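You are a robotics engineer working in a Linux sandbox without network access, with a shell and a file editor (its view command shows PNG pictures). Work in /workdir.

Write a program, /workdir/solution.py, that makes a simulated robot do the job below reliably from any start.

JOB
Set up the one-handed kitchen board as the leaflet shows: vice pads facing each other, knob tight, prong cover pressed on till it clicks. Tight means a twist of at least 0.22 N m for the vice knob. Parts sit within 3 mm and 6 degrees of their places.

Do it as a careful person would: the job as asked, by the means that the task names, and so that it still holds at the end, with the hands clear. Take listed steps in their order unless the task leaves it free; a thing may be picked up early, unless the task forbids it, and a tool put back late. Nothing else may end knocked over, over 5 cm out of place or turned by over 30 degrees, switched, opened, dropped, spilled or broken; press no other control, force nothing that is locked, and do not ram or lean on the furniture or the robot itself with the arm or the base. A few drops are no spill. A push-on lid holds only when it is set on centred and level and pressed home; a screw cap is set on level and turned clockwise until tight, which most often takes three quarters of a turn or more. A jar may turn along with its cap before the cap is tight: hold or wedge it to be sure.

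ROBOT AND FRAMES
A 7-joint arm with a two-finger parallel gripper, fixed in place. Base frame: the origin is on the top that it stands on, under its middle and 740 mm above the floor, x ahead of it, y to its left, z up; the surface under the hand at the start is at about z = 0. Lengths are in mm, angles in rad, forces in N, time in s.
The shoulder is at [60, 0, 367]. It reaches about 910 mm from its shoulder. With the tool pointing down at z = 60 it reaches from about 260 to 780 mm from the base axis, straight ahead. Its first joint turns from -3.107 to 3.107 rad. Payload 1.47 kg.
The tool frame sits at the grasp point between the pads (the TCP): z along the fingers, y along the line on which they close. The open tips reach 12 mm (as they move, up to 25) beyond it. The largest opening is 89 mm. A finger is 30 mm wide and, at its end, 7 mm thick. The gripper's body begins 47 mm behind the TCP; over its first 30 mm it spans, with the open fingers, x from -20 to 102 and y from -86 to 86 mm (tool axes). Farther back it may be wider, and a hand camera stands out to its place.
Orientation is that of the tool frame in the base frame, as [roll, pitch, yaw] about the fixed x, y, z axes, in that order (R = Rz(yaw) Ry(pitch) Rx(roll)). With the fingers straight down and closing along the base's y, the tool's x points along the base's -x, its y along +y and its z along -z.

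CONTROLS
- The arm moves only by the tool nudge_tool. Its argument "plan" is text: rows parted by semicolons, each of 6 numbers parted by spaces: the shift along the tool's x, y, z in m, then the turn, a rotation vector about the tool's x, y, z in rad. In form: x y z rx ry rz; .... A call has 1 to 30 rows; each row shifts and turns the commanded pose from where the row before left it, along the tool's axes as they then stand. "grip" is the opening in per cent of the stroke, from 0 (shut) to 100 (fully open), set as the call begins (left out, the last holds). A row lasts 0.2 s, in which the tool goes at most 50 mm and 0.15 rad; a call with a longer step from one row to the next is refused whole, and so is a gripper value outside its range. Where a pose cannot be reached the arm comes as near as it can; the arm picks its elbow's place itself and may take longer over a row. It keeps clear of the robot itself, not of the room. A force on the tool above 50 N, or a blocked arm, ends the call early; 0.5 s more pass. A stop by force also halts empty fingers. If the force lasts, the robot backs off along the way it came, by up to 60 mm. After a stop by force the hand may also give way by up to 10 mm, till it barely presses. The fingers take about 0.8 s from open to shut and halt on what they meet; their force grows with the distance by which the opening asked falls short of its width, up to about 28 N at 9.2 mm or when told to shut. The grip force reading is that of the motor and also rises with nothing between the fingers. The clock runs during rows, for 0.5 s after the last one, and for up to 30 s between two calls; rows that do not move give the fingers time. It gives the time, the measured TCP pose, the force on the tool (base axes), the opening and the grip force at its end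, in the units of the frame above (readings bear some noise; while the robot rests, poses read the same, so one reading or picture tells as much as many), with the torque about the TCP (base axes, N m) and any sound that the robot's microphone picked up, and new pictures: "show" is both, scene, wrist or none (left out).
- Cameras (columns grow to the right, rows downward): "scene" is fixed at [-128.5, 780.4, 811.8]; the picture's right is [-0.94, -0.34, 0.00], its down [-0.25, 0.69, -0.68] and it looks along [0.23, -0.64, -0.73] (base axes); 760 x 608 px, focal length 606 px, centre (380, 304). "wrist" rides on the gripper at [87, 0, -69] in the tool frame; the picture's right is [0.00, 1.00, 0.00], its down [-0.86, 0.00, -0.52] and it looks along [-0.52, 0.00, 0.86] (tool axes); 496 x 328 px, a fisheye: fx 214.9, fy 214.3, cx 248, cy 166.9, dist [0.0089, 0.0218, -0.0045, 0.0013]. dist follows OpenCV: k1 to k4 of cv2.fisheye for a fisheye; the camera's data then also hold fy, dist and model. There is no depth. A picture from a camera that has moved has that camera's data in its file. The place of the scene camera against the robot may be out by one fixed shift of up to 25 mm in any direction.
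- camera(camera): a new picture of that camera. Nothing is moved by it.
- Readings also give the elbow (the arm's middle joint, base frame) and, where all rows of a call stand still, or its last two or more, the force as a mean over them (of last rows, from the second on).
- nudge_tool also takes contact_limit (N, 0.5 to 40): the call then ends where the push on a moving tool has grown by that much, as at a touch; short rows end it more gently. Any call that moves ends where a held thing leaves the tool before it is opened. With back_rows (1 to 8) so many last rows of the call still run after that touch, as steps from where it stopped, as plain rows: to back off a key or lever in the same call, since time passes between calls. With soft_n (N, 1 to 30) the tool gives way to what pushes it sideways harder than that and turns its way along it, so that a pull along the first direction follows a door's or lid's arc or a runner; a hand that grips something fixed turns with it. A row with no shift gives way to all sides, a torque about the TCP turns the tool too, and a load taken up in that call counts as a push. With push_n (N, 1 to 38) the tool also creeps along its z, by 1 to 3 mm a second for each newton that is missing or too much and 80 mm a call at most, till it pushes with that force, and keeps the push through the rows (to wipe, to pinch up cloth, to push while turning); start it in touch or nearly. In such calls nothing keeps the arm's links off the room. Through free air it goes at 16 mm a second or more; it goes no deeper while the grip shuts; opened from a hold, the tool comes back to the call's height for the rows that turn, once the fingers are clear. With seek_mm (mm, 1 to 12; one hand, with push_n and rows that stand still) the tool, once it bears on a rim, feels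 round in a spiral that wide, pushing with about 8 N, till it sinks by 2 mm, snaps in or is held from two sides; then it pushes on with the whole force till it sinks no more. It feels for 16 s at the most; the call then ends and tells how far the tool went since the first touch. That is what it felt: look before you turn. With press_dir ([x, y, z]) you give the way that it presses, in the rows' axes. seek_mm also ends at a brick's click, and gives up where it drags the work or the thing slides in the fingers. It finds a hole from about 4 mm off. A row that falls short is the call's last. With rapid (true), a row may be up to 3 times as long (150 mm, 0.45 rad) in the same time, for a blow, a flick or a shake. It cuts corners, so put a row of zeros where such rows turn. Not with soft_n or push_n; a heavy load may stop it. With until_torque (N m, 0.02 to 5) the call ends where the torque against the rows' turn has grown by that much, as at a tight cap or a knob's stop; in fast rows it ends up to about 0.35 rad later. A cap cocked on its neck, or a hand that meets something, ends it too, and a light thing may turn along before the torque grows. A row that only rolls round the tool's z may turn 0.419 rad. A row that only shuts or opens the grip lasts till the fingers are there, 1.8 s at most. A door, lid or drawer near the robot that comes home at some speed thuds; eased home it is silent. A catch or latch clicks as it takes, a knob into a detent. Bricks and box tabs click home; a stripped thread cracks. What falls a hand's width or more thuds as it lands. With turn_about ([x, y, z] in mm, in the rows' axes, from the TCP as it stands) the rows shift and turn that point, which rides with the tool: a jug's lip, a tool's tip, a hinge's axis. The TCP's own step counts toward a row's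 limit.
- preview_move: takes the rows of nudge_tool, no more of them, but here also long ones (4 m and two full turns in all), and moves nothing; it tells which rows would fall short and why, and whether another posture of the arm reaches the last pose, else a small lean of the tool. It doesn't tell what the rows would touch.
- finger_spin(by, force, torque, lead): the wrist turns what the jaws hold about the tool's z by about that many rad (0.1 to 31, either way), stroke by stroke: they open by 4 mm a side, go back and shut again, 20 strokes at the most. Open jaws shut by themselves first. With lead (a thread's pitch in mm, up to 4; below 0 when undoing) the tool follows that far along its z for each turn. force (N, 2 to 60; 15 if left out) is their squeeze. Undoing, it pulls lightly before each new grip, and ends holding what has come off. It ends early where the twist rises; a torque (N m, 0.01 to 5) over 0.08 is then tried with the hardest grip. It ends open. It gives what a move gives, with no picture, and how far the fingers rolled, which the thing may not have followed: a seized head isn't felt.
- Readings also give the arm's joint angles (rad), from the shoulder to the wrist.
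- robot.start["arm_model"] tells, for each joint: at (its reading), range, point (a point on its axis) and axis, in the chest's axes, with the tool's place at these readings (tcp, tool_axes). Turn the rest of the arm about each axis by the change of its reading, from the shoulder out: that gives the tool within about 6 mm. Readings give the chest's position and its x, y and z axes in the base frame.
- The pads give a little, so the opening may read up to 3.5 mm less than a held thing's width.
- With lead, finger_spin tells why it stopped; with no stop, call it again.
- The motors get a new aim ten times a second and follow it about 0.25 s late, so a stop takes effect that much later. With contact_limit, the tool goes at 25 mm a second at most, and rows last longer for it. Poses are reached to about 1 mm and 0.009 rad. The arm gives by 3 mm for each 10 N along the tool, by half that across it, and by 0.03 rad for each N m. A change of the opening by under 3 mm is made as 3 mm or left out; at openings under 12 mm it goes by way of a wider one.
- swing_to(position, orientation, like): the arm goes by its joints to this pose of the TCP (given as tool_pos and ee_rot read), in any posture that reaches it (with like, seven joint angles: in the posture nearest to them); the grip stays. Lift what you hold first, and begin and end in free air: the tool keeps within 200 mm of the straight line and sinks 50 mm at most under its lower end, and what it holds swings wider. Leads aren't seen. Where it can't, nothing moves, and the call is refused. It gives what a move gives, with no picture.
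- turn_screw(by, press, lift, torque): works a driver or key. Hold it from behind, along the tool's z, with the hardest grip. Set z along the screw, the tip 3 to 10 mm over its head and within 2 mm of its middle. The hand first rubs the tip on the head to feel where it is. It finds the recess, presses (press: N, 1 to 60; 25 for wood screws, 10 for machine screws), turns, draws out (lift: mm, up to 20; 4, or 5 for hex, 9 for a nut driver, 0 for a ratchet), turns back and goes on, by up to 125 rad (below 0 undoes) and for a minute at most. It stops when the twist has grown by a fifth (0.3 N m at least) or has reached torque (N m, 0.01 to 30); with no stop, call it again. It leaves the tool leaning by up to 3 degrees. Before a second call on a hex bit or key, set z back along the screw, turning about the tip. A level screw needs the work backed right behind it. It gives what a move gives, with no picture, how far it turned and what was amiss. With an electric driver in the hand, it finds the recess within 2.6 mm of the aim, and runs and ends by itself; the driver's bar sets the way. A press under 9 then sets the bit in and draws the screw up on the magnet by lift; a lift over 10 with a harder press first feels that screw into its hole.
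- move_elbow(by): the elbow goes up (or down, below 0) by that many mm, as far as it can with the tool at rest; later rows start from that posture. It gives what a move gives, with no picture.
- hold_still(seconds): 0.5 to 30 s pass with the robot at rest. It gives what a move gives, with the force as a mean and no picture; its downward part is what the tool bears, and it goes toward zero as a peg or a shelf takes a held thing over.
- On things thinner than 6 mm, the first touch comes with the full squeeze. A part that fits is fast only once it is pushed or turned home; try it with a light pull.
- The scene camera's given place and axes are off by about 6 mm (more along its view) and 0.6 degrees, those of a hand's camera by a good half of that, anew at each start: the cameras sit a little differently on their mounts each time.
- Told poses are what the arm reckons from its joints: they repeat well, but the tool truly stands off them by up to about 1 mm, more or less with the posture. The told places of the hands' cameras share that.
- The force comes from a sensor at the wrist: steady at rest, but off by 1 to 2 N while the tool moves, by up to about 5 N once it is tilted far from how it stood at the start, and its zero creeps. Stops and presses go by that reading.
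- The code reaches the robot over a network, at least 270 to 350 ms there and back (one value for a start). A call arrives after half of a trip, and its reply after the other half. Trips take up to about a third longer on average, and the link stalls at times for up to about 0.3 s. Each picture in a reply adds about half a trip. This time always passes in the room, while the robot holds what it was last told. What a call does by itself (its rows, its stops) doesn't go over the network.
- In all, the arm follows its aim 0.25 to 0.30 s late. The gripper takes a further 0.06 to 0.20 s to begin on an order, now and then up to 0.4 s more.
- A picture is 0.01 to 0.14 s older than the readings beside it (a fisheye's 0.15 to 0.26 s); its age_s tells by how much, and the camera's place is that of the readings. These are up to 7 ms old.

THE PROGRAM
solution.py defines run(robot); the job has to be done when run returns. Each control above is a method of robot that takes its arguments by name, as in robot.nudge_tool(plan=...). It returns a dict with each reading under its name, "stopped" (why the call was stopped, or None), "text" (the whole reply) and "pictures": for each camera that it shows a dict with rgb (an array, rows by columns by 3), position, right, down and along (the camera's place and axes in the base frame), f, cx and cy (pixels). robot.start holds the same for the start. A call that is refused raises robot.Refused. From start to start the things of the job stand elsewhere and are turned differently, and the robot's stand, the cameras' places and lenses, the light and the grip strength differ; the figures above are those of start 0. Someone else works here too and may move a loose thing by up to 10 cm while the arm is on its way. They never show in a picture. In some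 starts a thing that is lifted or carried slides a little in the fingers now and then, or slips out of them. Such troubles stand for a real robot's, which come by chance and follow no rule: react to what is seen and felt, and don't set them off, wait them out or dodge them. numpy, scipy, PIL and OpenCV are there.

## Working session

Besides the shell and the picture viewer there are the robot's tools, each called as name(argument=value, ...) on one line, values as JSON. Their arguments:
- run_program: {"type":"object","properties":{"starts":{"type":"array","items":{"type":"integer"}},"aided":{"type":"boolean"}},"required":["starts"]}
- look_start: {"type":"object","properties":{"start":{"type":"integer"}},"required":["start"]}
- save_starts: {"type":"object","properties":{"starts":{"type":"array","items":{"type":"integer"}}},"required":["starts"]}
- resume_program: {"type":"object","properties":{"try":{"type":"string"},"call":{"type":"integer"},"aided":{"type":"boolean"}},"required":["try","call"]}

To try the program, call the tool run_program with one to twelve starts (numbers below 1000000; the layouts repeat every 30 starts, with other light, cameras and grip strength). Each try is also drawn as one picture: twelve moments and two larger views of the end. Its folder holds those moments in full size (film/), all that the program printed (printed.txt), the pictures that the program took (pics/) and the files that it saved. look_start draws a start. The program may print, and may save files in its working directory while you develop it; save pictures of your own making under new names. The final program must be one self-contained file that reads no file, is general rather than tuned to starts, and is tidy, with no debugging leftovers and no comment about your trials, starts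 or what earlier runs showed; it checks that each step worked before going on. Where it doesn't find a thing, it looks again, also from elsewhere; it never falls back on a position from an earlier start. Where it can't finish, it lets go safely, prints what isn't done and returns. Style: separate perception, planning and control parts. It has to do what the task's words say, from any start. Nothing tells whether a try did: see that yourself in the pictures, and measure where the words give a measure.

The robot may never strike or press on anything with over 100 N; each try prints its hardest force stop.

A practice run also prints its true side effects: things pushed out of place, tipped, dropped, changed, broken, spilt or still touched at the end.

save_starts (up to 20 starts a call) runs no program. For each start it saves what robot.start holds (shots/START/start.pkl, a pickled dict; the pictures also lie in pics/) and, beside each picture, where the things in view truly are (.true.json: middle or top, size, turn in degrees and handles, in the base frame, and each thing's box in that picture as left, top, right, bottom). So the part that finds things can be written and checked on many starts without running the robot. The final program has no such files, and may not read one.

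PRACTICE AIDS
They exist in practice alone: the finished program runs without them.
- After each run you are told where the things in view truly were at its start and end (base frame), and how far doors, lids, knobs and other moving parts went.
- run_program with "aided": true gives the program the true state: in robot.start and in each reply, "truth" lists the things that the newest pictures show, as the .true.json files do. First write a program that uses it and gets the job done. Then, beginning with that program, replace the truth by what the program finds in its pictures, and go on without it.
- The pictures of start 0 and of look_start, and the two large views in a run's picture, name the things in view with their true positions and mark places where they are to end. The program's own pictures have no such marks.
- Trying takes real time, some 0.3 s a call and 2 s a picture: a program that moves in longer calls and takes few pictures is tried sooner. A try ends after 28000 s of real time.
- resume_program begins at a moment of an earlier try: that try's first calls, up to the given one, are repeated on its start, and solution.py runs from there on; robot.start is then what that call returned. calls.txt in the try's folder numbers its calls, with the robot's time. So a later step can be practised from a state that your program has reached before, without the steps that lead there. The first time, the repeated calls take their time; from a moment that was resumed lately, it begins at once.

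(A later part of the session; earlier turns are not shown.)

```bash
cd /workdir && cat src/e_world.py
```

```text
# =============================================================================
# Perception: what lies where
# =============================================================================

# How far a pose may be off along and about x, y and z: on the table, in the hand's axes, and on the board.
FLAT = np.array([20, 20, 0.3, 0.002, 0.002, 0.3])
LOOSE = np.array([20, 20, 4, 0.1, 0.1, 0.3])
HELD = np.array([0.1, 0.3, 0.1, 0.003, 0.002, 0.003])
SLID = np.array([0.3, 0.3, 2, 0.003, 0.018, 0.003])
SEATED = np.array([2, 2, 3, 0.03, 0.03, 0.03])
ASKEW = np.array([10, 10, 10, 0.3, 0.3, 0.3])


class Thing:
    """A part or a block. Once it is fitted, seat is its pose on the board."""

    def __init__(self, kind, pose, quality=0.0, agreement=0.0, pixels=0.0):
        self.kind, self.pose, self.seat = kind, pose, None
        self.quality, self.agreement, self.pixels = quality, agreement, pixels

    @property
    def solids(self):
        return placed(self.kind.solids, self.pose)

    @property
    def middle(self):
        return self.kind.middle(self.pose)

    @property
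    def belief(self):
        return self.quality + self.agreement if self.pixels > 40 else 0.0

    @property
    def lowest(self):
        return self.pose[2, 3] - self.kind.reach(-self.pose[2, :3])


def nearest_views(views, point, count, occluders=()):
    """The views that show a point best."""
    around = point + np.array([(0, 0, 0), (15, 0, 0), (-15, 0, 0), (0, 15, 0), (0, -15, 0)])
    merit = np.array([view.sees(around, occluders).mean() * view.scale(point) for view in views])
    return [views[k] for k in np.argsort(-merit)[:count] if merit[k] > 0]


def likeliest(things):
    """The thing that fits best and explains most."""
    most = max(1.0, *(abs(thing.agreement) * thing.pixels for thing in things))
    return max(things, key=lambda thing: thing.quality + thing.agreement * thing.pixels / most)


def gather(places, radius):
    """Means of the groups of places that lie close together, the largest group first."""
    places, groups = np.array(places).reshape(-1, 3), []
    while len(places):
        near = np.linalg.norm(places[:, None] - places, axis=-1) < radius
        group = near[near.sum(1).argmax()]
        groups.append(places[group].mean(0))
        places = places[~group]
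    return groups


class World:
    """The board, the leaflet and the loose things as they were last seen."""

    def __init__(self):
        self.calibration = Calibration()
        self.board = self.leaflet = self.last_lost = None
        self.things = []

    def of_kind(self, kind):
        return [thing for thing in self.things if thing.kind is kind]

    def loose(self, kind):
        return [thing for thing in self.of_kind(kind) if thing.seat is None]

    def missing(self):
        return [kind for kind, count in KIT.items() if len(self.of_kind(kind)) < count]

    def backdrop(self):
        leaflet = [] if self.leaflet is None else placed(LEAFLET_BODY, self.leaflet)
        return leaflet + [WALL.moved(self.board)]

    def solids(self, without=(), slab=True):
        """Everything that stands in the hand's way."""
        things = [s for thing in self.things if thing not in without for s in thing.solids]
        return things + placed(BOARD_BODY[not slab:], self.board) + self.backdrop()

    def occluders(self, without=()):
        things = [s for thing in self.things if thing not in without for s in thing.solids if s.colour != 'air']
        return things + self.backdrop()

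    def support(self, places):
        """The height of the table, board or block under places."""
        height = np.zeros(places.shape[:-1])
        blocks = [thing.solids[0] for thing in self.things if not thing.kind.grips]
        for solid in blocks + [BOARD_BODY[0].moved(self.board)]:
            over = solid.distance(places * (1, 1, 0) + solid.pose[2, 3] * UP) < 0
            height = np.where(over, solid.reach(UP), height)
        return height

    def in_work_area(self, places):
        return WORK_AREA.moved(self.board).distance(places) < 0

    def sits_in(self, thing, step):
        """Whether a part is in a step's seat, or part of the way into it."""
        miss = offset(thing.pose, self.board @ step.seat @ thing.kind.alike)
        return thing.kind is step.kind and (np.abs(miss) < (5, 5, step.entry - 1, 0.3, 0.3, 0.14)).all(-1).any()

    def shut_in(self, step):
        """Whether the part that goes on top of a step's part lies over it."""
        seat = self.board @ step.seat
        return any(np.linalg.norm((thing.pose - seat)[:2, 3]) < 35 for thing in self.of_kind(step.under))

    def set_board(self, pose):
        self.board = pose
        for thing in self.things:
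            if thing.seat is not None:
                thing.pose = pose @ thing.seat

    # ---- board and leaflet

    def find_board(self, views):
        """Search the views for a white rectangle of the board's size with the board's holes."""
        rng = np.random.default_rng(2)
        centre = np.array([250, 0, BOARD_TOP])
        matcher = Matcher(BOARD_OUTLINE, views, centre, [], span=2000)
        n = 2500
        radius, bearing = rng.uniform(130, 650, n), rng.uniform(-2.2, 1.7, n)
        poses = frame(np.stack([60 + radius * np.cos(bearing), radius * np.sin(bearing), np.full(n, BOARD_TOP)], 1),
                      about(UP, rng.uniform(0, PI, n)))
        scores, best = matcher.scores(poses), (0.0, None)
        for _ in range(4):
            top = poses[scores.argmax()]
            group = np.linalg.norm(poses[:, :3, 3] - top[:3, 3], axis=1) < 110
            pose = matcher.search(poses[None, group], np.array([25, 25, 0, 0, 0, 0.2]), rounds=7)[0][0]
            scores[group] = -np.inf
            near = nearest_views(views, pose[:3, 3], 5)
            for turned in pose @ frame(axes=about(UP, [0, PI])) if near else ():
                fitted, quality = fit_edges(BOARD_MARKS, turned, FLAT, near, reaches=(8, 5, 3, 2))
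                best = max(best, (quality, fitted), key=lambda entry: entry[0])
            if best[0] > 0.7:
                break
        if best[0] > 0.5:
            self.set_board(best[1])
        return best[0] > 0.5

    def balance_colours(self, views):
        """Set the camera's colour gains so that the board is white."""
        spots = carry(self.board, np.array([(x, y, 0.0) for x in (-120, -50, 0, 90) for y in (-30, 10, 95)]))
        colours = np.concatenate([sample(v.rgb, v.project(spots[v.sees(spots)])) for v in views])
        white = np.median(colours / colours.mean(1, keepdims=True), 0)
        self.calibration.gains = (self.calibration.gains / white).astype(np.float32)
        for view in views:
            view.develop()

    def track_board(self, views, held=()):
        """Fit the board anew to close views; False where it is not found near its last place."""
        occluders = [s for s in self.occluders() + list(held) if s.colour != 'air']
        for reaches in ((4, 2, 1.5), (14, 10, 6, 3, 2, 1.5)):
            pose, quality = fit_edges(BOARD_MARKS, self.board, (5, 5, 0.3, 0.001, 0.001, 0.02), views, occluders, reaches)
            edges = [Edges(placed(BOARD_MARKS, pose), view, occluders, 2) for view in views]
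            holes = np.concatenate([e.close[e.colours == 'hole'] for e in edges])
            log('board', round(quality, 2), len(holes), round(holes.sum() / max(len(holes), 1), 2), offset(pose, self.board))  #D
            if quality > 0.55 and holes.sum() >= 0.45 * len(holes):
                self.set_board(pose)
                return True
        return False

    def find_leaflet(self, views):
        """Search behind the board for the leaflet's lower edge and sides."""
        rng = np.random.default_rng(3)
        guess = self.board @ frame((0, 150, -BOARD_TOP)) if self.leaflet is None else self.leaflet
        views = nearest_views(views, guess[:3, 3], 6)
        matcher = Matcher(LEAFLET_OUTLINE, views, guess[:3, 3], [BOARD_SLAB.moved(self.board)], span=450)
        steps = rng.uniform(-1, 1, (400, 3)) * (130, 60, 0.2)
        poses = guess @ frame(steps * (1, 1, 0), about(UP, steps[:, 2]))
        pose = matcher.search(poses[None], np.array([15, 15, 0, 0, 0, 0.04]), rounds=6)[0][0]
        found = matcher.agreement(pose)[0] > 0.3
        if found or self.leaflet is None:
            self.leaflet = pose if found else guess
        return found

    # ---- loose things

    def colour_spots(self, colour, views):
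        """Places in the work area at which the views show blobs of a colour that no known thing explains."""
        known = [s.grown(4) for s in self.occluders() if s.colour == colour]
        largest = max(kind.radius for kind in KIT if kind.colour == colour)
        places = []
        for view in views:
            _, _, stats, centroids = cv2.connectedComponentsWithStats((view.tint(colour) > 0).astype(np.uint8))
            pixels, areas = centroids[1:], stats[1:, cv2.CC_STAT_AREA]
            spots = view.onto_level(pixels, 20.0)
            spots = view.onto_level(pixels, 20.0 + self.support(spots))
            areas = areas / view.scale(spots) ** 2
            fresh = view.sees(spots, self.backdrop(), 4) & (first_hit(known, view.eye, view.rays(pixels))[1] < 0)
            places += list(spots[fresh & self.in_work_area(spots) & (areas > largest ** 2 / 25) & (areas < 4 * largest ** 2)])
        return gather(places, 0.6 * largest)

    def dark_spots(self, views, count=3):
        """The places that look most like a dark round thing."""
        x, y = np.meshgrid(spread(WORK_AREA.half[0], 4), spread(WORK_AREA.half[1], 4))
        places = carry(self.board @ WORK_AREA.pose, np.stack([x.ravel(), y.ravel(), 0 * x.ravel()], 1))
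        places[:, 2] = self.support(places) + 22
        known = self.occluders()
        places = places[clearance(known + STAND + placed(BOARD_MARKS[-1:], shifted(self.board, 22 * UP)), places, 20) > 12]
        ring = about(UP, np.arange(12) * PI / 6)[:, :, 0]
        total, weight = np.zeros(len(places)), np.full(len(places), 0.1)
        for view in views:
            seen = np.nonzero(view.inside(view.project(places), 8) & (view.scale(places) > 0.27))[0]
            seen = seen[view.sees(places[seen], known, 6)]
            grey = np.log(view.value + 0.03)
            shades = [sample(grey, view.project(places[seen, None] + r * ring)) for r in (12, 15, 18, 26)]
            contrast = np.sort(np.minimum(shades[3] - np.minimum.reduce(shades[:3]), 0.4), 1)[:, 1:6].mean(1)
            dark = sample(view.value, view.project(places[seen])) < 0.5 * np.percentile(view.value, 97)
            total[seen] += np.where(dark, contrast, -0.2) * view.scale(places[seen]) ** 2
            weight[seen] += view.scale(places[seen]) ** 2
        merit, spots = total / weight, []
        while len(spots) < count and merit.max() > 0.02:
            spots.append(places[merit.argmax()])
            merit[np.linalg.norm(places - spots[-1], axis=1) < 35] = 0
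        return spots

    def judge(self, kind, pose, tight, loose, views, without=()):
        """A thing fitted to the views from a pose, with the measures of how well it explains them."""
        occluders = self.occluders(without) + [BOARD_SLAB.moved(self.board)]
        pose, quality = fit_part(kind, pose, tight, loose, views, occluders)
        return Thing(kind, pose, quality, *Matcher(kind, views, kind.middle(pose), occluders).agreement(pose))

    def at_rest(self, kinds, place, views, occluders):
        """The likeliest things that lie on the table, the board or a block at a place."""
        cross = np.array([(0, 0, 0), (1, 0, 0), (-1, 0, 0), (0, 1, 0), (0, -1, 0)])
        around = np.concatenate([cross, 2.2 * about(UP, spread(PI, PI / 4))[:, 0]])
        guesses, things = [], []
        for kind in kinds:
            size = 0.3 * max(kind.radius, 30)
            for height in np.unique(self.support(place + 12 * cross).round()) if kind.grips else [0.0]:
                matcher = Matcher(kind, views, np.r_[place[:2], height + 18], occluders)
                for rank, up in enumerate(kind.rests):
                    turning = not (kind.round and abs(up[2]) > 0.99)
                    headings = (np.arange(24) * PI / 12).reshape(4, 6, 1) if turning else np.zeros((1, 1, 1))
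                    poses = kind.resting(up, np.r_[place[:2], height] + size * around, headings)
                    scatter = np.array([0.7 * size, 0.7 * size, 0, 0, 0, 0.15 * turning])
                    found = matcher.search(poses.reshape(len(headings), -1, 4, 4), scatter, rounds=4, keep=2)
                    guesses += [(score * 0.98 ** rank, rank, matcher, pose, scatter) for pose, score in zip(*found)]
        for _, rank, matcher, pose, scatter in sorted(guesses, key=lambda guess: -guess[0])[:6]:
            kind, body = matcher.shape, matcher.shape.solids[0].pose
            pose = matcher.search(pose[None, None], scatter * 0.35, keep=2)[0][0]
            pose, quality = fit_part(kind, pose, FLAT, None if kind.round else LOOSE, views, occluders)
            twin = nudged(pose @ body, np.r_[0, 0, 0, PI * UP]) @ inverse(body)
            pose = max([pose, twin], key=lambda candidate: matcher.agreement(candidate)[0])
            things.append(Thing(kind, pose, quality - 0.03 * rank, *matcher.agreement(pose)))
        return things

    def askew(self, kind, place, views, occluders):
        """The likeliest poses of a part that has come to lie on a rim or on another thing, as things."""
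        matcher = Matcher(kind, views, place, occluders)
        rolls = about(UP, np.zeros(1) if kind.round else spread(PI, PI / 4))
        axes = np.array([swing_onto(UP, up) for up in sphere_directions(12)])[:, None] @ rolls
        poses, scores = matcher.search(frame(place - axes @ kind.centre, axes), ASKEW * 0.7, rounds=6, keep=3)
        rough = [fit_part(kind, pose, ASKEW, None, views, occluders) for pose in poses[np.argsort(-scores)[:8]]]
        return [self.judge(kind, pose, ASKEW, None, views) for pose, _ in sorted(rough, key=lambda fit: -fit[1])[:3]]

    def doubt(self, things, by, occluders):
        """The things with their quality lowered by some amount, and more so for those that float or sink in."""
        for thing in things:
            points = carry(thing.pose, thing.kind.cloud)
            points = points[POCKET_HOLLOW.moved(self.board).distance(points) > 0]
            if not any(self.sits_in(thing, step) for step in STEPS):
                gap = clearance(occluders + [TABLE], points, 12).min()
                thing.quality -= np.clip(0.04 * (gap - 2.5), 0, 0.3) + np.clip(0.12 * (-gap - 2.5), 0, 0.8)
            thing.quality -= by
        log('  ', *['%s up%s q%.2f a%.2f p%d |' % (t.kind.name[:7], t.pose[2, :3].round(1), t.quality, t.agreement, t.pixels) for t in things], level=1)  #D
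        return things

    def identify(self, kinds, place, views, hint=None):
        """The thing, of one of the kinds and lying in any way, that best explains the views at a place."""
        occluders = self.occluders() + [BOARD_SLAB.moved(self.board)]
        views = nearest_views(views, place, 4, occluders)
        if not views:
            return Thing(kinds[0], frame(place))
        things = [] if hint is None else [self.judge(hint.kind, hint.pose, FLAT, LOOSE, views)]
        for step in STEPS:
            seat = self.board @ step.seat
            if step.kind in kinds and np.linalg.norm((step.kind.middle(seat) - place)[:2]) < 20:
                things.append(self.judge(step.kind, seat, SEATED, ASKEW, views))
        things = self.doubt(things, 0.1, occluders) + self.doubt(self.at_rest(kinds, place, views, occluders), 0, occluders)
        best = likeliest(things)
        if best.kind.grips and best.quality < 0.55 and best.agreement > 0.15 and views[0].scale(place) > 0.65:
            best = likeliest([best] + self.doubt(self.askew(best.kind, best.middle, views, occluders), 0.12, occluders))
        return best

    def admit(self, thing):
        """Take in a newly seen thing. Where the kit has no more of its kind, one of them has been moved here."""
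        points, others = carry(thing.pose, thing.kind.points), self.occluders()
        inside = clearance(others, points, 2) < 0
        shared = clearance([s for s in others if s.colour == thing.kind.colour], points, 4) < 3
        if thing.belief < 0.85 or inside.mean() > 0.15 or shared.mean() > 0.25:
            return
        if thing.kind not in self.missing():
            if thing.belief < 1.45 or thing.pixels < 500 or not self.loose(thing.kind):
                return
            self.things.remove(min(self.loose(thing.kind), key=lambda t: np.linalg.norm(t.middle - thing.middle)))
        self.things.append(thing)
        log('admit', thing.kind.name, thing.middle.round(1), thing.pose[2, :3].round(2), 'q%.2f a%.2f p%d' % (thing.quality, thing.agreement, thing.pixels))  #D

    def detect(self, views):
        """Add the things that the views show and that no known thing explains."""
        for colour in dict.fromkeys(kind.colour for kind in KIT):
            kinds = [kind for kind in self.missing() if kind.colour == colour]
            if colour == 'black':
                spots = self.dark_spots(views) if kinds else []
            else:
                spots = self.colour_spots(colour, views)[:6 if kinds else 1]
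            kinds = kinds or [kind for kind in KIT if kind.colour == colour and self.loose(kind)]
            found = [self.identify(kinds, spot, views) for spot in spots if kinds]
            for thing in sorted(found, key=lambda thing: -thing.belief):
                self.admit(thing)

    def review(self, views, doubted=None):
        """Refit the loose things that close views show, forget those that are gone, and add new ones.

        A doubted thing is identified from scratch.
        """
        for thing in [thing for thing in self.things if thing.seat is None and thing is not doubted]:
            points, occluders = carry(thing.pose, thing.kind.points[::5]), self.occluders([thing])
            seen = [v for v in views if v.scale(thing.middle) > 0.6 and v.sees(points, occluders).mean() > 0.7]
            if seen:
                fresh = self.judge(thing.kind, thing.pose, FLAT, None, seen, [thing])
                if fresh.belief < 0.6:
                    log('forget', thing.kind.name, thing.middle.round(), 'q%.2f a%.2f p%d' % (fresh.quality, fresh.agreement, fresh.pixels))  #D
                    self.things.remove(thing)
                elif fresh.belief > 1.3 and len(seen) > 1:
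                    thing.pose = fresh.pose
        if doubted is not None:
            self.things.remove(doubted)
            self.admit(self.identify([doubted.kind], doubted.middle, views, doubted))
        self.detect(views)

    def fit_held(self, kind, in_hand, view, down):
        """A held part's pose in the hand, and how well the view agrees with it.

        The pose stays as it was unless the view clearly shows a slide. A slide runs between the pads, mostly
        downwards; down is the direction that this had in the hand when the part was last seen.
        """
        start, closing, occluders = view.tool @ in_hand, view.tool[:3, 1], self.occluders()
        if kind is PEG:
            # The grip squashes its rubber sides, so only its ends tell where it is.
            occluders += [box((-60, 60), side * (view.opening / 2 - np.array([2, -2])), (-30, 90)).moved(view.tool)
                          for side in (-1, 1)]
        downs = np.array([view.tool[:3, :3] @ down, -UP])
        downs = unit(downs - np.outer(downs @ closing, closing))
        along = unit(downs.sum(0))
        axes = np.stack([np.cross(closing, along), closing, along], 1)
        sigma = SLID + (0.3 * np.linalg.norm(downs[0] - downs[1]), 0, 0, 0, 0, 0)
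        pose, least = start, fit_part(kind, start, HELD, None, [view], occluders, axes)[1] + 0.15
        log('      still q%.2f' % (least - 0.15), level=1)  #D
        for slide in (0, 5, 10) if least < 1 else ():
            other, quality = fit_part(kind, shifted(start, slide * along), sigma, None, [view], occluders, axes)
            log('      slid q%.2f' % quality, offset(other, start) @ np.kron(np.eye(2), axes), level=1)  #D
            if quality > least:
                pose, least = other, quality + 0.05
        if np.linalg.norm(carry(pose, kind.cloud) - carry(start, kind.cloud), axis=1).max() < 1.7:
            pose = start
        return inverse(view.tool) @ pose, Matcher(kind, [view], kind.middle(pose), [], 80).agreement(pose)[0]

    def misfit(self, thing, step, views):
        """The part as the views show it near a step's seat, and its shift and turn from there in the seat's axes."""
        seat = self.board @ step.seat
        start = min(seat @ thing.kind.alike, key=lambda pose: np.linalg.norm(offset(pose, thing.pose)[3:]))
        seen = self.judge(thing.kind, start, SEATED, LOOSE * (1, 1, 3, 1, 1, 1), views, [thing])
        miss = offset(seen.pose, start) @ np.kron(np.eye(2), seat[:3, :3])
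        miss[:3] = (seen.middle - thing.kind.middle(start)) @ seat[:3, :3]
        return seen, miss * (1, 1, 1, 1, 1, not thing.kind.round)
```

```bash
cd /workdir && cat src/f_motion.py src/g_grasps.py
```

```text
# =============================================================================
# Planning: postures and paths
# =============================================================================

# The hand travels above the layer in which things may stand, and goes into it only straight down.
LAYER = box((-2000, 2000), (-2000, 2000), (-200, 60))
HOVER = 84.0
UNKNOWN_ROOM = box((-2000, 2000), (-2000, 2000), (-200, 275))
FOREARM_BALLS = np.array([(0, 0, 0, 90), (-60, 0, 50, 75), (-77, 0, 130, 60), (-77, 0, 210, 55), (-77, 0, 280, 60)])
ELBOW_TO_POLE = 125.0
WRIST_BALLS = np.array([(0, 0, 0, 62), (-76, 0, 0, 52), (-76, 0, 60, 50)])


def arm_clearance(q, obstacles):
    """Least distance of the arm's links from the obstacles and from its own stand."""
    elbow, wrist, _ = link_frames(q)
    centres = np.concatenate([carry(elbow, FOREARM_BALLS[:, :3]), carry(wrist, WRIST_BALLS[:, :3])], -2)
    radii = np.r_[FOREARM_BALLS[:, 3], WRIST_BALLS[:, 3]]
    gaps = clearance(obstacles + STAND + [TABLE], centres, 140) - radii
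    return np.minimum(gaps.min(-1), POLE.distance(centres[..., 0, :]) - ELBOW_TO_POLE)


def posture_cost(q, obstacles):
    """Low for an upright arm that is far from its joint limits; infinite for one that cannot be used."""
    cost = np.full(q.shape[:-1], np.inf)
    slack = np.minimum(q - JOINT_LOW, JOINT_HIGH - q)
    usable = (slack.min(-1) > 0.04) & (q[..., 3] > 0.5) & (q[..., 1] < 1.6) & (q[..., 5] > -1.35) & (q[..., 5] < 2.3)
    if usable.any():
        q, slack = q[usable], slack[usable]
        elbow, wrist, _ = link_frames(q)
        gap = arm_clearance(q, obstacles)
        value = (4 * elbow[:, 2, 1] ** 2 + 0.3 * q[:, 2] ** 2 + 0.12 * np.abs(q[:, 4]) ** 3
                 + 12 * (np.maximum(0.35 - slack, 0) ** 2).sum(-1) + 6 * np.maximum(0.85 - q[:, 3], 0) ** 2
                 + (np.maximum(25 - gap, 0) / 25) ** 2)
        cost[usable] = np.where((gap > 0) & (elbow[:, 2, 3] > np.minimum(wrist[:, 2, 3], 450)), value, np.inf)
    return cost


def best_postures(tools, obstacles, near=None, pull=1.0):
    """The cheapest posture and its cost for each tool pose, drawn towards the postures near."""
    last = np.tile(np.linspace(-2.95, 2.95, 40), (len(tools), 1))
    rows = np.arange(len(tools))
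    for width in (0.15, 0.03, None):
        q = solve_arm(tools, last)
        cost = posture_cost(q, obstacles)
        if near is not None:
            cost = cost + pull * np.nan_to_num(((q - np.asarray(near)[..., None, :]) ** 2).sum(-1))
        pick = cost.argmin(1)
        if width is None:
            return q[rows, pick], cost[rows, pick]
        last = last[rows, pick % last.shape[1], None] + np.linspace(-width, width, 7)


def between(a, b, step):
    """Postures from a (left out) to b, no joint moving by more than its step."""
    n = max(1, int(np.ceil((np.abs(b - a) / step).max())))
    return a + np.outer(np.arange(1, n + 1) / n, b - a)


def plan_path(start, goal, cloud, obstacles, margin=22.0):
    """Postures that lead the hand (cloud, in the tool frame) clear of everything, or None."""
    solids = obstacles + STAND + [TABLE]

    def gaps(q):
        tools = tool_pose(q)
        hand = clearance(solids, carry(tools, cloud), margin + 1).min(-1)
        return np.minimum(hand, arm_clearance(q, obstacles) + 10), tools[:, :3, 3]

    end_gaps, ends = gaps(np.array([start, goal]))

    def clear(q):
        gap, places = gaps(q)
        away = np.linalg.norm(places[:, None] - ends, axis=-1)
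        return (gap >= np.minimum(margin, (end_gaps - 3 + 0.15 * away).min(-1))).all()

    rng = np.random.default_rng(0)
    n = 500
    vias = start + np.stack([rng.uniform(0, 0.4, n), rng.uniform(0.6, 1, n)], 1)[..., None] * (goal - start)
    bend = rng.normal(size=(n, 1, 2)) * 0.7 + rng.normal(size=(n, 2, 2)) * 0.5
    bend *= rng.uniform(0.05, 0.8, (n, 1, 1))
    bend[0] = 0
    vias[..., 1] += bend[..., 0]
    vias[..., 3] += bend[..., 1]
    vias[..., 5] -= bend.sum(-1) * np.cos(vias[..., 4])
    routes = np.concatenate([np.tile(start, (n, 1, 1)), vias, np.tile(goal, (n, 1, 1))], 1)
    routes = routes[((vias > JOINT_LOW + 0.03) & (vias < JOINT_HIGH - 0.03)).all((1, 2)) | (np.arange(n) == 0)]
    lengths = np.linalg.norm(np.diff(routes, axis=1)[..., :6], axis=-1).sum(1)
    for route in routes[np.argsort(lengths)]:
        legs = list(zip(route, route[1:]))
        if clear(route[1:3]) and all(clear(between(a, b, 0.05)) for a, b in legs):
            return [goal] if np.ptp(lengths) and np.array_equal(route, routes[0]) else list(route[1:])
    return None


def hover_pose(tool, cloud, obstacles):
    """The pose straight above a tool pose from which the hand can travel."""
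    least = max(0.0, HOVER - carry(tool, cloud)[:, 2].min())
    poses = shifted(tool, np.outer(least + np.arange(9) * 10, UP))
    gaps = clearance(obstacles + STAND, carry(poses, cloud), 14).min(-1)
    return poses[np.argmax(gaps - 0.3 * np.arange(9))]


def roll_range(q, cloud, obstacles):
    """How far the last joint can turn back and forward from a posture with the hand clear."""
    ends = []
    for sign in (-1, 1):
        rolls = sign * np.arange(0, 5.5, 0.1)
        gaps = clearance(obstacles + STAND, carry(tool_pose(q + np.outer(rolls, np.eye(7)[6])), cloud), 12).min(-1)
        free = (gaps >= min(10, gaps[0] - 1)) & (sign * (q[6] + rolls) < 2.6)
        ends.append(rolls[max(np.argmin(np.r_[free, False]) - 1, 0)])
    return ends


def route_over(start, goal, cloud, obstacles):
    """A path by way of a posture high above the table, or None."""
    for share, height in itertools.product((0.5, 0.1, 0.9), (330, 420)):
        middle = start + share * (goal - start)
        bearing = np.arctan2(*(tool_pose(middle)[:2, 3] - SHOULDER[:2])[::-1])
        tools = frame(about(UP, bearing) @ (380, 0, height) + SHOULDER * EX, about(UP, spread(PI, PI / 4)) @ POINTING_DOWN)
        q, cost = best_postures(tools, obstacles, middle, 0.1)
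        first = plan_path(start, q[cost.argmin()], cloud, obstacles, 12) if np.isfinite(cost.min()) else None
        second = plan_path(q[cost.argmin()], goal, cloud, obstacles, 12) if first else None
        if second:
            return first + second
    return None


def survey_postures(radius, height, from_left):
    """Postures on an arc round the robot, the camera looking down and inwards by turns."""
    bearings = np.radians(np.linspace(95, -125, 11))[::1 if from_left else -1]
    axes = about(UP, bearings) @ about(EY, -np.resize([0.55, 0.1], len(bearings))) @ POINTING_DOWN
    eyes = about(UP, bearings) @ (radius, 0, height) + SHOULDER * EX
    q, cost = best_postures(frame(eyes - axes @ CAMERA_IN_TOOL, axes), [UNKNOWN_ROOM])
    return q[np.isfinite(cost)]


def calibration_postures(board, cloud, obstacles):
    """Postures over the board at two heights, with the camera all round the tool's axis."""
    outward = board[:2, 3] - SHOULDER[:2]
    place = SHOULDER[:2] + unit(outward) * max(np.linalg.norm(outward), 250)
    rolls = np.arctan2(*outward[::-1]) + np.array([-2.4, -0.8, 0.8, 2.4, 2.4, 0.8, -0.8, -2.4])
    tools = frame([(*place, z) for z in np.repeat([200, 150], 4)], about(UP, rolls) @ POINTING_DOWN)
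    q, cost = best_postures(tools, obstacles)
    return q[np.isfinite(cost) & (clearance(obstacles + STAND, carry(tools, cloud)).min(-1) > 20)]


def viewpoints(target, distance, count, start, cloud, obstacles, occluders, taken=()):
    """Postures from which the camera sees a point, from sides that differ from each other and from those taken."""
    leans = np.concatenate([[np.zeros(3)]] + [lean * about(UP, spread(PI, PI / 4))[:, 0] for lean in (0.35, 0.7)])
    axes = (rot(leans)[:, None] @ about(UP, spread(PI, PI / 6)) @ POINTING_DOWN).reshape(-1, 3, 3)
    ranges = np.repeat([distance, 1.3 * distance], len(axes))
    axes = np.concatenate([axes, axes])
    sights = axes @ about(EY, -0.5)[:, 2]
    eyes = target - ranges[:, None] * sights
    tools = frame(eyes - axes @ CAMERA_IN_TOOL, axes)
    q, cost = best_postures(tools, obstacles)
    lines = target + 20 * about(UP, spread(PI, PI / 2))[:, 0] - eyes[:, None]
    hidden = first_hit(occluders + STAND, eyes[:, None], unit(lines))[0] < np.linalg.norm(lines, axis=-1) - 25
    cost += 6 * hidden.mean(1) + 3 * (ranges / distance - 1) + 3 * (1 + axes[:, 2, 2])
    usable = np.isfinite(cost)
    gaps = clearance(obstacles + STAND + [LAYER], carry(tools[usable], cloud), 30).min(-1)
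    cost[usable] += np.where(gaps > 20, (30 - gaps) / 20, np.inf)
    chosen, taken = [], list(taken)
    for _ in range(count if np.isfinite(cost).any() else 0):
        alike = sum(4 * np.exp(-((sights - sight) ** 2).sum(1) / 0.3) for sight in taken)
        pick = np.argmin(cost + alike + 0.03 * np.nan_to_num((q - start) ** 2).sum(1))
        chosen.append(q[pick])
        taken.append(sights[pick])
        start = q[pick]
    return chosen


# =============================================================================
# Planning: grasps, and the way of a part to its place
# =============================================================================

# How much wider than a part the fingers open: near other things, and on the free table.
PLAY, WIDE_PLAY = 9.0, 36.0
DETOUR = 4.0
POCKET_PLAY = 6.5

# holds: tool poses in the part's frame, all with the same width between the pads.
Grip = namedtuple('Grip', 'width holds costs')
# One hold, with the part's pose and the arm's posture at each of its stations.
Plan = namedtuple('Plan', 'cost width hold poses postures')


def holds_around(kind, solid, axis):
    """All the ways in which the pads can close on a solid along one of its axes."""
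    closing, width = np.eye(3)[axis], 2 * solid.half[axis]
    half = solid.half * (1 - closing) * ((0.1, 1, 1) if solid.round else 1)
    face = carry(solid.pose, np.stack(np.meshgrid(*(spread(h, 1.5) for h in half)), -1).reshape(-1, 3))
    centre = kind.centre + closing * (closing @ (solid.pose[:3, 3] - kind.centre))
    holds, costs = [], []
    for sign, angle in itertools.product((1,) if kind.round else (1, -1), np.arange(24) * PI / 12):
        y, z = sign * closing, about(closing, angle) @ np.roll(closing, 1)
        axes = np.stack([np.cross(y, z), y, z], 1)
        local = (face - centre) @ axes
        for aside, depth in itertools.product((0, -7, 7, -18, 18, -32, 32), (8, 10.5, 13, 16.5, 21, 26, 32)):
            strip = local[np.abs(local[:, 0] - aside) < PAD_HALF_WIDTH - 3]
            if len(strip) < 8:
                continue
            front = strip[:, 2].min() + depth
            held = strip[strip[:, 2] < front]
            middle = held.mean(0)
            span = np.linalg.norm(held - middle, axis=1).mean()
            if span > 2:
                holds.append(frame(centre + axes @ (aside, 0, front - tip_depth(width)), axes))
                costs.append((5 + 0.12 * np.linalg.norm(middle)) / span + 4 / depth + 0.04 * abs(middle[0] - aside)
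                             + 0.02 * max(front - strip[:, 2].max(), 0))
    holds, costs = np.array(holds), np.array(costs)
    hand = hand_solids(width + 4) + hand_solids(min(width + PLAY, FULL_OPENING))
    free = clearance(hand, carry(inverse(holds), kind.cloud), 3).min(-1) > 1
    # A part that points end-on at the camera cannot be watched in the hand.
    sights = unit(carry(holds, CAMERA_IN_TOOL[None]) - kind.centre)
    breadth = np.linalg.norm(np.cross(sights, kind.points - kind.centre), axis=-1).max(1) / kind.radius
    costs += 0.004 * width + 12 * np.maximum(0.6 - breadth, 0)
    return Grip(width, holds[free], costs[free])


@functools.cache
def grips(kind):
    return [holds_around(kind, kind.solids[index], axis) for index, axis in kind.grips]


def presses(kind):
    """Poses of the shut fingers just over a part's top."""
    leans = np.concatenate([[np.zeros(3)], 0.3 * about(UP, np.arange(4) * PI / 2)[:, 0]])
    turns = about(UP, np.zeros(1) if kind.round else spread(PI, PI / 4) + PI / 8)
    holds, costs = [], []
    for lean, turn, aside in itertools.product(leans, turns, (0,) if kind.round else (0, -18, 18)):
        axes = rot(lean) @ turn @ POINTING_DOWN
        tip = np.array([aside, 0, kind.reach(UP) + 3 + 18 * np.linalg.norm(lean)])
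        holds.append(frame(tip - tip_depth(0) * axes[:, 2], axes))
        costs.append(0.03 * abs(aside) + 2 * np.linalg.norm(lean))
    return [Grip(0.0, np.array(holds), np.array(costs))]


@functools.cache
def working_cloud(width, play=PLAY):
    """The hand opened round a width, and its finger tips closed on it; also the corners of both."""
    closed = hand_cloud(width)
    cloud = np.concatenate([hand_cloud(min(width + play, FULL_OPENING)), closed[closed[:, 2] > 0]])
    return cloud, cloud[ConvexHull(cloud).vertices]


def squared(pose, hold):
    """A part's pose in the hand once the pads have centred it and turned it square."""
    pinch = frame(carry(pose @ hold, np.array([(0, 0, 12.0)]))[0])
    return shifted(pinch, -pinch[1, 3] * EY) @ frame(axes=swing_onto(pose[:3, :3] @ hold[:3, 1], EY)) @ inverse(pinch) @ pose


def shoved(board, shift):
    """Where the board goes when its pocket is pushed along its y: it turns about a point beyond its far end."""
    pivot = frame(300 * EX)
    return board @ pivot @ frame(axes=about(UP, shift / (POCKET[0] - pivot[0, 3]))) @ inverse(pivot)


class Station:
    """Poses, each at a cost, in which a part may be taken up or let go.

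    The hand, opened by play, keeps a margin from the floor and the obstacles. It leans by no more than lean, and
    shuns the vetoed poses.
    """

    def __init__(self, kind, poses, costs, obstacles, floor, vetoes, lean=1.1, margin=1.4, play=PLAY):
        self.kind, self.obstacles, self.floor, self.vetoes = kind, obstacles, floor, vetoes
        self.lean, self.margin, self.play = lean, margin, play
        self.poses = (poses[:, None] @ kind.alike).reshape(-1, 4, 4)
        self.costs = np.repeat(np.broadcast_to(costs, len(poses)), len(kind.alike)).astype(float)

    def estimate(self, width, holds):
        """A lower bound on the cost of each hold (rows) at each pose (columns)."""
        tools = self.poses @ holds[:, None]
        lean = np.arccos(np.clip(-tools[..., 2, 2], -1, 1))
        room = (tools[..., 2, :3] @ working_cloud(width, self.play)[1].T).min(-1) + tools[..., 2, 3] - self.floor
        cost = self.costs + 0.9 * lean ** 2 + np.maximum(3 - room, 0) ** 2 / 3
        return np.where((lean < self.lean) & (room > self.margin), cost, np.inf)

    def rate(self, width, holds):
        """The full cost of each hold at each pose, and the postures."""
        cost = self.estimate(width, holds)
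        tools, postures = self.poses @ holds[:, None], np.zeros(cost.shape + (7,))
        for veto in self.vetoes:
            cost[(np.abs(offset(tools, veto)) < (4, 4, 2, 0.1, 0.1, 0.1)).all(-1)] = np.inf
        parts = np.broadcast_to(self.poses, tools.shape)
        hand = hand_solids(min(width + self.play, FULL_OPENING))
        for lift in (0, 20, 45):
            left = np.isfinite(cost)
            raised = shifted(tools[left], lift * UP)
            points = carry(raised, working_cloud(width, self.play)[0])
            gap = np.minimum(clearance(self.obstacles, points, 9), clearance(STAND, points, 12) - 3).min(-1)
            cost[left] += np.where(gap > self.margin - 0.2, (9 - gap) ** 2 / (50 if lift else 25), np.inf)
            left = np.isfinite(cost)
            if lift == 0 and left.any():
                postures[left], strain = best_postures(tools[left], self.obstacles)
                cost[left] += strain
        for lift in range(0, 65, 8):
            left = np.isfinite(cost)
            part = carry(inverse(shifted(tools[left], lift * UP)) @ parts[left], self.kind.cloud)
            cost[left] += np.where(clearance(hand, part, 2).min(-1) > self.margin - 0.6, 0, np.inf)
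        left = np.isfinite(cost)
        if left.any():
            cost[left] += best_postures(shifted(tools[left], HOVER * UP), self.obstacles, postures[left], 0.3)[1] / 2
        return cost, postures


def rate_holds(grip, rows, stations):
    """The best of some holds of a grip for all the stations, or None."""
    total, picks, every = grip.costs[rows].copy(), [], np.arange(len(rows))
    for station in stations:
        cost, postures = np.full((len(rows), len(station.poses)), np.inf), np.zeros((len(rows), len(station.poses), 7))
        left = np.isfinite(total)
        if left.any():
            cost[left], postures[left] = station.rate(grip.width, grip.holds[rows[left]])
        best = cost.argmin(1)
        total += cost[every, best]
        picks.append((station.poses[best], postures[every, best]))
    k = total.argmin()
    if np.isfinite(total[k]):
        return Plan(total[k], grip.width, grip.holds[rows[k]], [p[k] for p, _ in picks], [q[k] for _, q in picks])
    return None


def lower_bounds(grip, stations):
    return grip.costs + sum(station.estimate(grip.width, grip.holds).min(1) for station in stations)


def choose_hold(choice, stations, limit=25.0):
    """The cheapest hold, among a choice of grips, that serves at all the stations; None if there is none."""
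    best = None
    batch = max(2, 120 // max(len(station.poses) for station in stations))
    for grip in choice:
        bounds = lower_bounds(grip, stations)
        order = np.argsort(bounds)
        for first in range(0, len(order), batch):
            rows = order[first:first + batch]
            if bounds[rows[0]] + 0.4 >= limit:
                break
            plan = rate_holds(grip, rows, stations)
            if plan is not None and plan.cost < limit:
                best, limit = plan, plan.cost
    return best


class Planner:
    """Chooses holds and stations in the world as it is known."""

    def __init__(self, world):
        self.world, self.vetoes = world, []

    def elbow_room(self, thing):
        return clearance(self.world.solids([thing]) + STAND, thing.middle * (1, 1, 0) + 45 * UP, 100)

    def where_it_lies(self, thing, lean=1.1):
        floor = self.world.support(thing.middle) if thing.lowest > 8 else 0.0
        return Station(thing.kind, thing.pose[None], 0, self.world.solids([thing]), floor, self.vetoes, lean)

    def seat_on(self, board, step, obstacles, margin=1.4):
        """A step's seat. Guards slide home by themselves, so they may be let go a little above it."""
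        lifts = np.array([0, 4, 8] if step.kind in GUARDS else [0])
        poses = shifted(board @ step.seat, np.outer(lifts, UP))
        costs = (lifts > 0) * 0.5 + 0.08 * lifts
        return Station(step.kind, poses, costs, obstacles, BOARD_TOP, self.vetoes, step.lean, margin)

    def free_spots(self, thing, count=2):
        """Places on the table with much room round them and within easy reach."""
        x, y = np.meshgrid(spread(480, 25), spread(230, 25))
        places = carry(self.world.board, np.stack([x.ravel(), y.ravel(), np.full(x.size, -BOARD_TOP)], 1)) * (1, 1, 0)
        room = clearance(self.world.solids([thing]) + STAND, places + 18 * UP, 150)
        merit = room - 0.25 * np.abs(np.linalg.norm(places[:, :2] - SHOULDER[:2], axis=1) - 450)
        merit[room < thing.kind.radius + 8] = -np.inf
        spots = []
        while len(spots) < count and np.isfinite(merit.max()):
            spots.append(places[merit.argmax()])
            merit[np.linalg.norm(places - spots[-1], axis=1) < 120] = -np.inf
        return np.array(spots).reshape(-1, 3)

    def on_table(self, thing, poses, costs=0, **limits):
        return Station(thing.kind, poses, costs, self.world.solids([thing]), 0.0, self.vetoes, play=WIDE_PLAY, **limits)

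    def stopovers(self, thing):
        """For each way that a part can lie, a station on the free table."""
        kind, spots, stations = thing.kind, self.free_spots(thing), []
        for up in kind.rests if len(spots) else ():
            headings = np.zeros(1) if kind.round and abs(up[2]) > 0.99 else spread(PI, PI / 4)
            poses = kind.resting(up, spots[:, None], headings).reshape(-1, 4, 4)
            wobble = 0.02 * (kind.centre @ up + kind.reach(-up))
            stations.append(self.on_table(thing, poses, wobble))
        return stations

    def transfer(self, thing, step):
        """The next move of a part: to its seat, or else to a stopover from which the seat is easier to reach."""
        choice, here = grips(thing.kind), self.where_it_lies(thing)
        seat = self.seat_on(self.world.board, step, self.world.solids([thing], slab=False))
        best = choose_hold(choice, [here, seat])
        least = np.inf if best is None else best.cost
        if least < 2 * DETOUR:
            return best, True

        @functools.cache
        def bound(a, b):
            return min(lower_bounds(grip, [a, b]).min() for grip in choice) + DETOUR

        @functools.cache
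        def leg(a, b):
            return choose_hold(choice, [a, b])

        # For each stopover: the best move from it, and the cost of the whole way on to the seat.
        stops = self.stopovers(thing)
        onward = {stop: leg(stop, seat) for stop in stops}
        to_go = {stop: np.inf if plan is None else plan.cost for stop, plan in onward.items()}
        for a, b in 2 * list(itertools.permutations(stops, 2)):
            if bound(a, b) + to_go[b] < to_go[a] and leg(a, b) and leg(a, b).cost + DETOUR + to_go[b] < to_go[a]:
                onward[a], to_go[a] = leg(a, b), leg(a, b).cost + DETOUR + to_go[b]
        direct = True
        for stop in sorted(stops, key=lambda stop: bound(here, stop) + to_go[stop]):
            if bound(here, stop) + to_go[stop] >= least:
                break
            twins = len(thing.kind.alike)
            next_pick = stop.rate(onward[stop].width, onward[stop].hold[None])[0].reshape(-1, twins).min(1)
            stop.costs += np.repeat(np.minimum(next_pick - next_pick.min(), 2 * DETOUR), twins)
            first = leg(here, stop)
            if first is not None and first.cost + DETOUR + to_go[stop] < least:
                best, least, direct = first, first.cost + DETOUR + to_go[stop], False
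        return best, direct

    def fitting(self, step, grip):
        """How to bring a part to its seat as it is held."""
        seat = self.seat_on(self.world.board, step, self.world.solids(slab=False), margin=0.0)
        seat.lean += 0.06
        return choose_hold([grip], [seat], 40)

    def putting_away(self, thing, grip, pose=None):
        """Where and how to lay down a part as it is held; in a given pose if that can be done."""
        if pose is not None:
            stop = self.on_table(thing, pose[None], lean=1.16, margin=0.5)
            return choose_hold([grip], [stop], 40) or self.putting_away(thing, grip)
        plans = [choose_hold([grip], [stop]) for stop in self.stopovers(thing)]
        ranked = [(plan.cost + 0.7 * rank, rank) for rank, plan in enumerate(plans) if plan is not None]
        return plans[min(ranked)[1]] if ranked else None

    def seat_cost(self, board, index):
        """How awkward a step's seat would be with the board at a pose and the earlier parts in place."""
        earlier = [solid for step in STEPS[:index] for solid in placed(step.kind.solids, board @ step.seat)]
        obstacles = earlier + placed(BOARD_BODY[1:], board) + self.world.backdrop()
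        plan = choose_hold(grips(STEPS[index].kind), [self.seat_on(board, STEPS[index], obstacles)], 12)
        return 100 if plan is None else plan.cost

    def shove(self, first):
        """How far the pocket has to go away from the robot's stand for the hand to reach the seats from a step on."""
        board, best = self.world.board, (np.inf, 0)
        cramped = [index for index in range(first, len(STEPS))
                   if clearance(STAND, (board @ STEPS[index].seat)[:3, 3] + 55 * UP) < 60]
        for shift in (0, 14, 22, 28, 34, 40, 46) if cramped else ():
            moved = shoved(board, shift)
            rim = carry(moved, np.array([(x, BOARD_WIDTH / 2, -18) for x in (-170, -85, 0)]))
            price = (shift > 0) + 0.07 * shift + 0.2 * max(0.0, -clearance(self.world.backdrop(), rim).min())
            if price + 1.5 < best[0]:
                best = min(best, (price + max(self.seat_cost(moved, index) for index in cramped), shift))
                log('shove', shift, round(price, 1), best)  #D
        return best[1]
```

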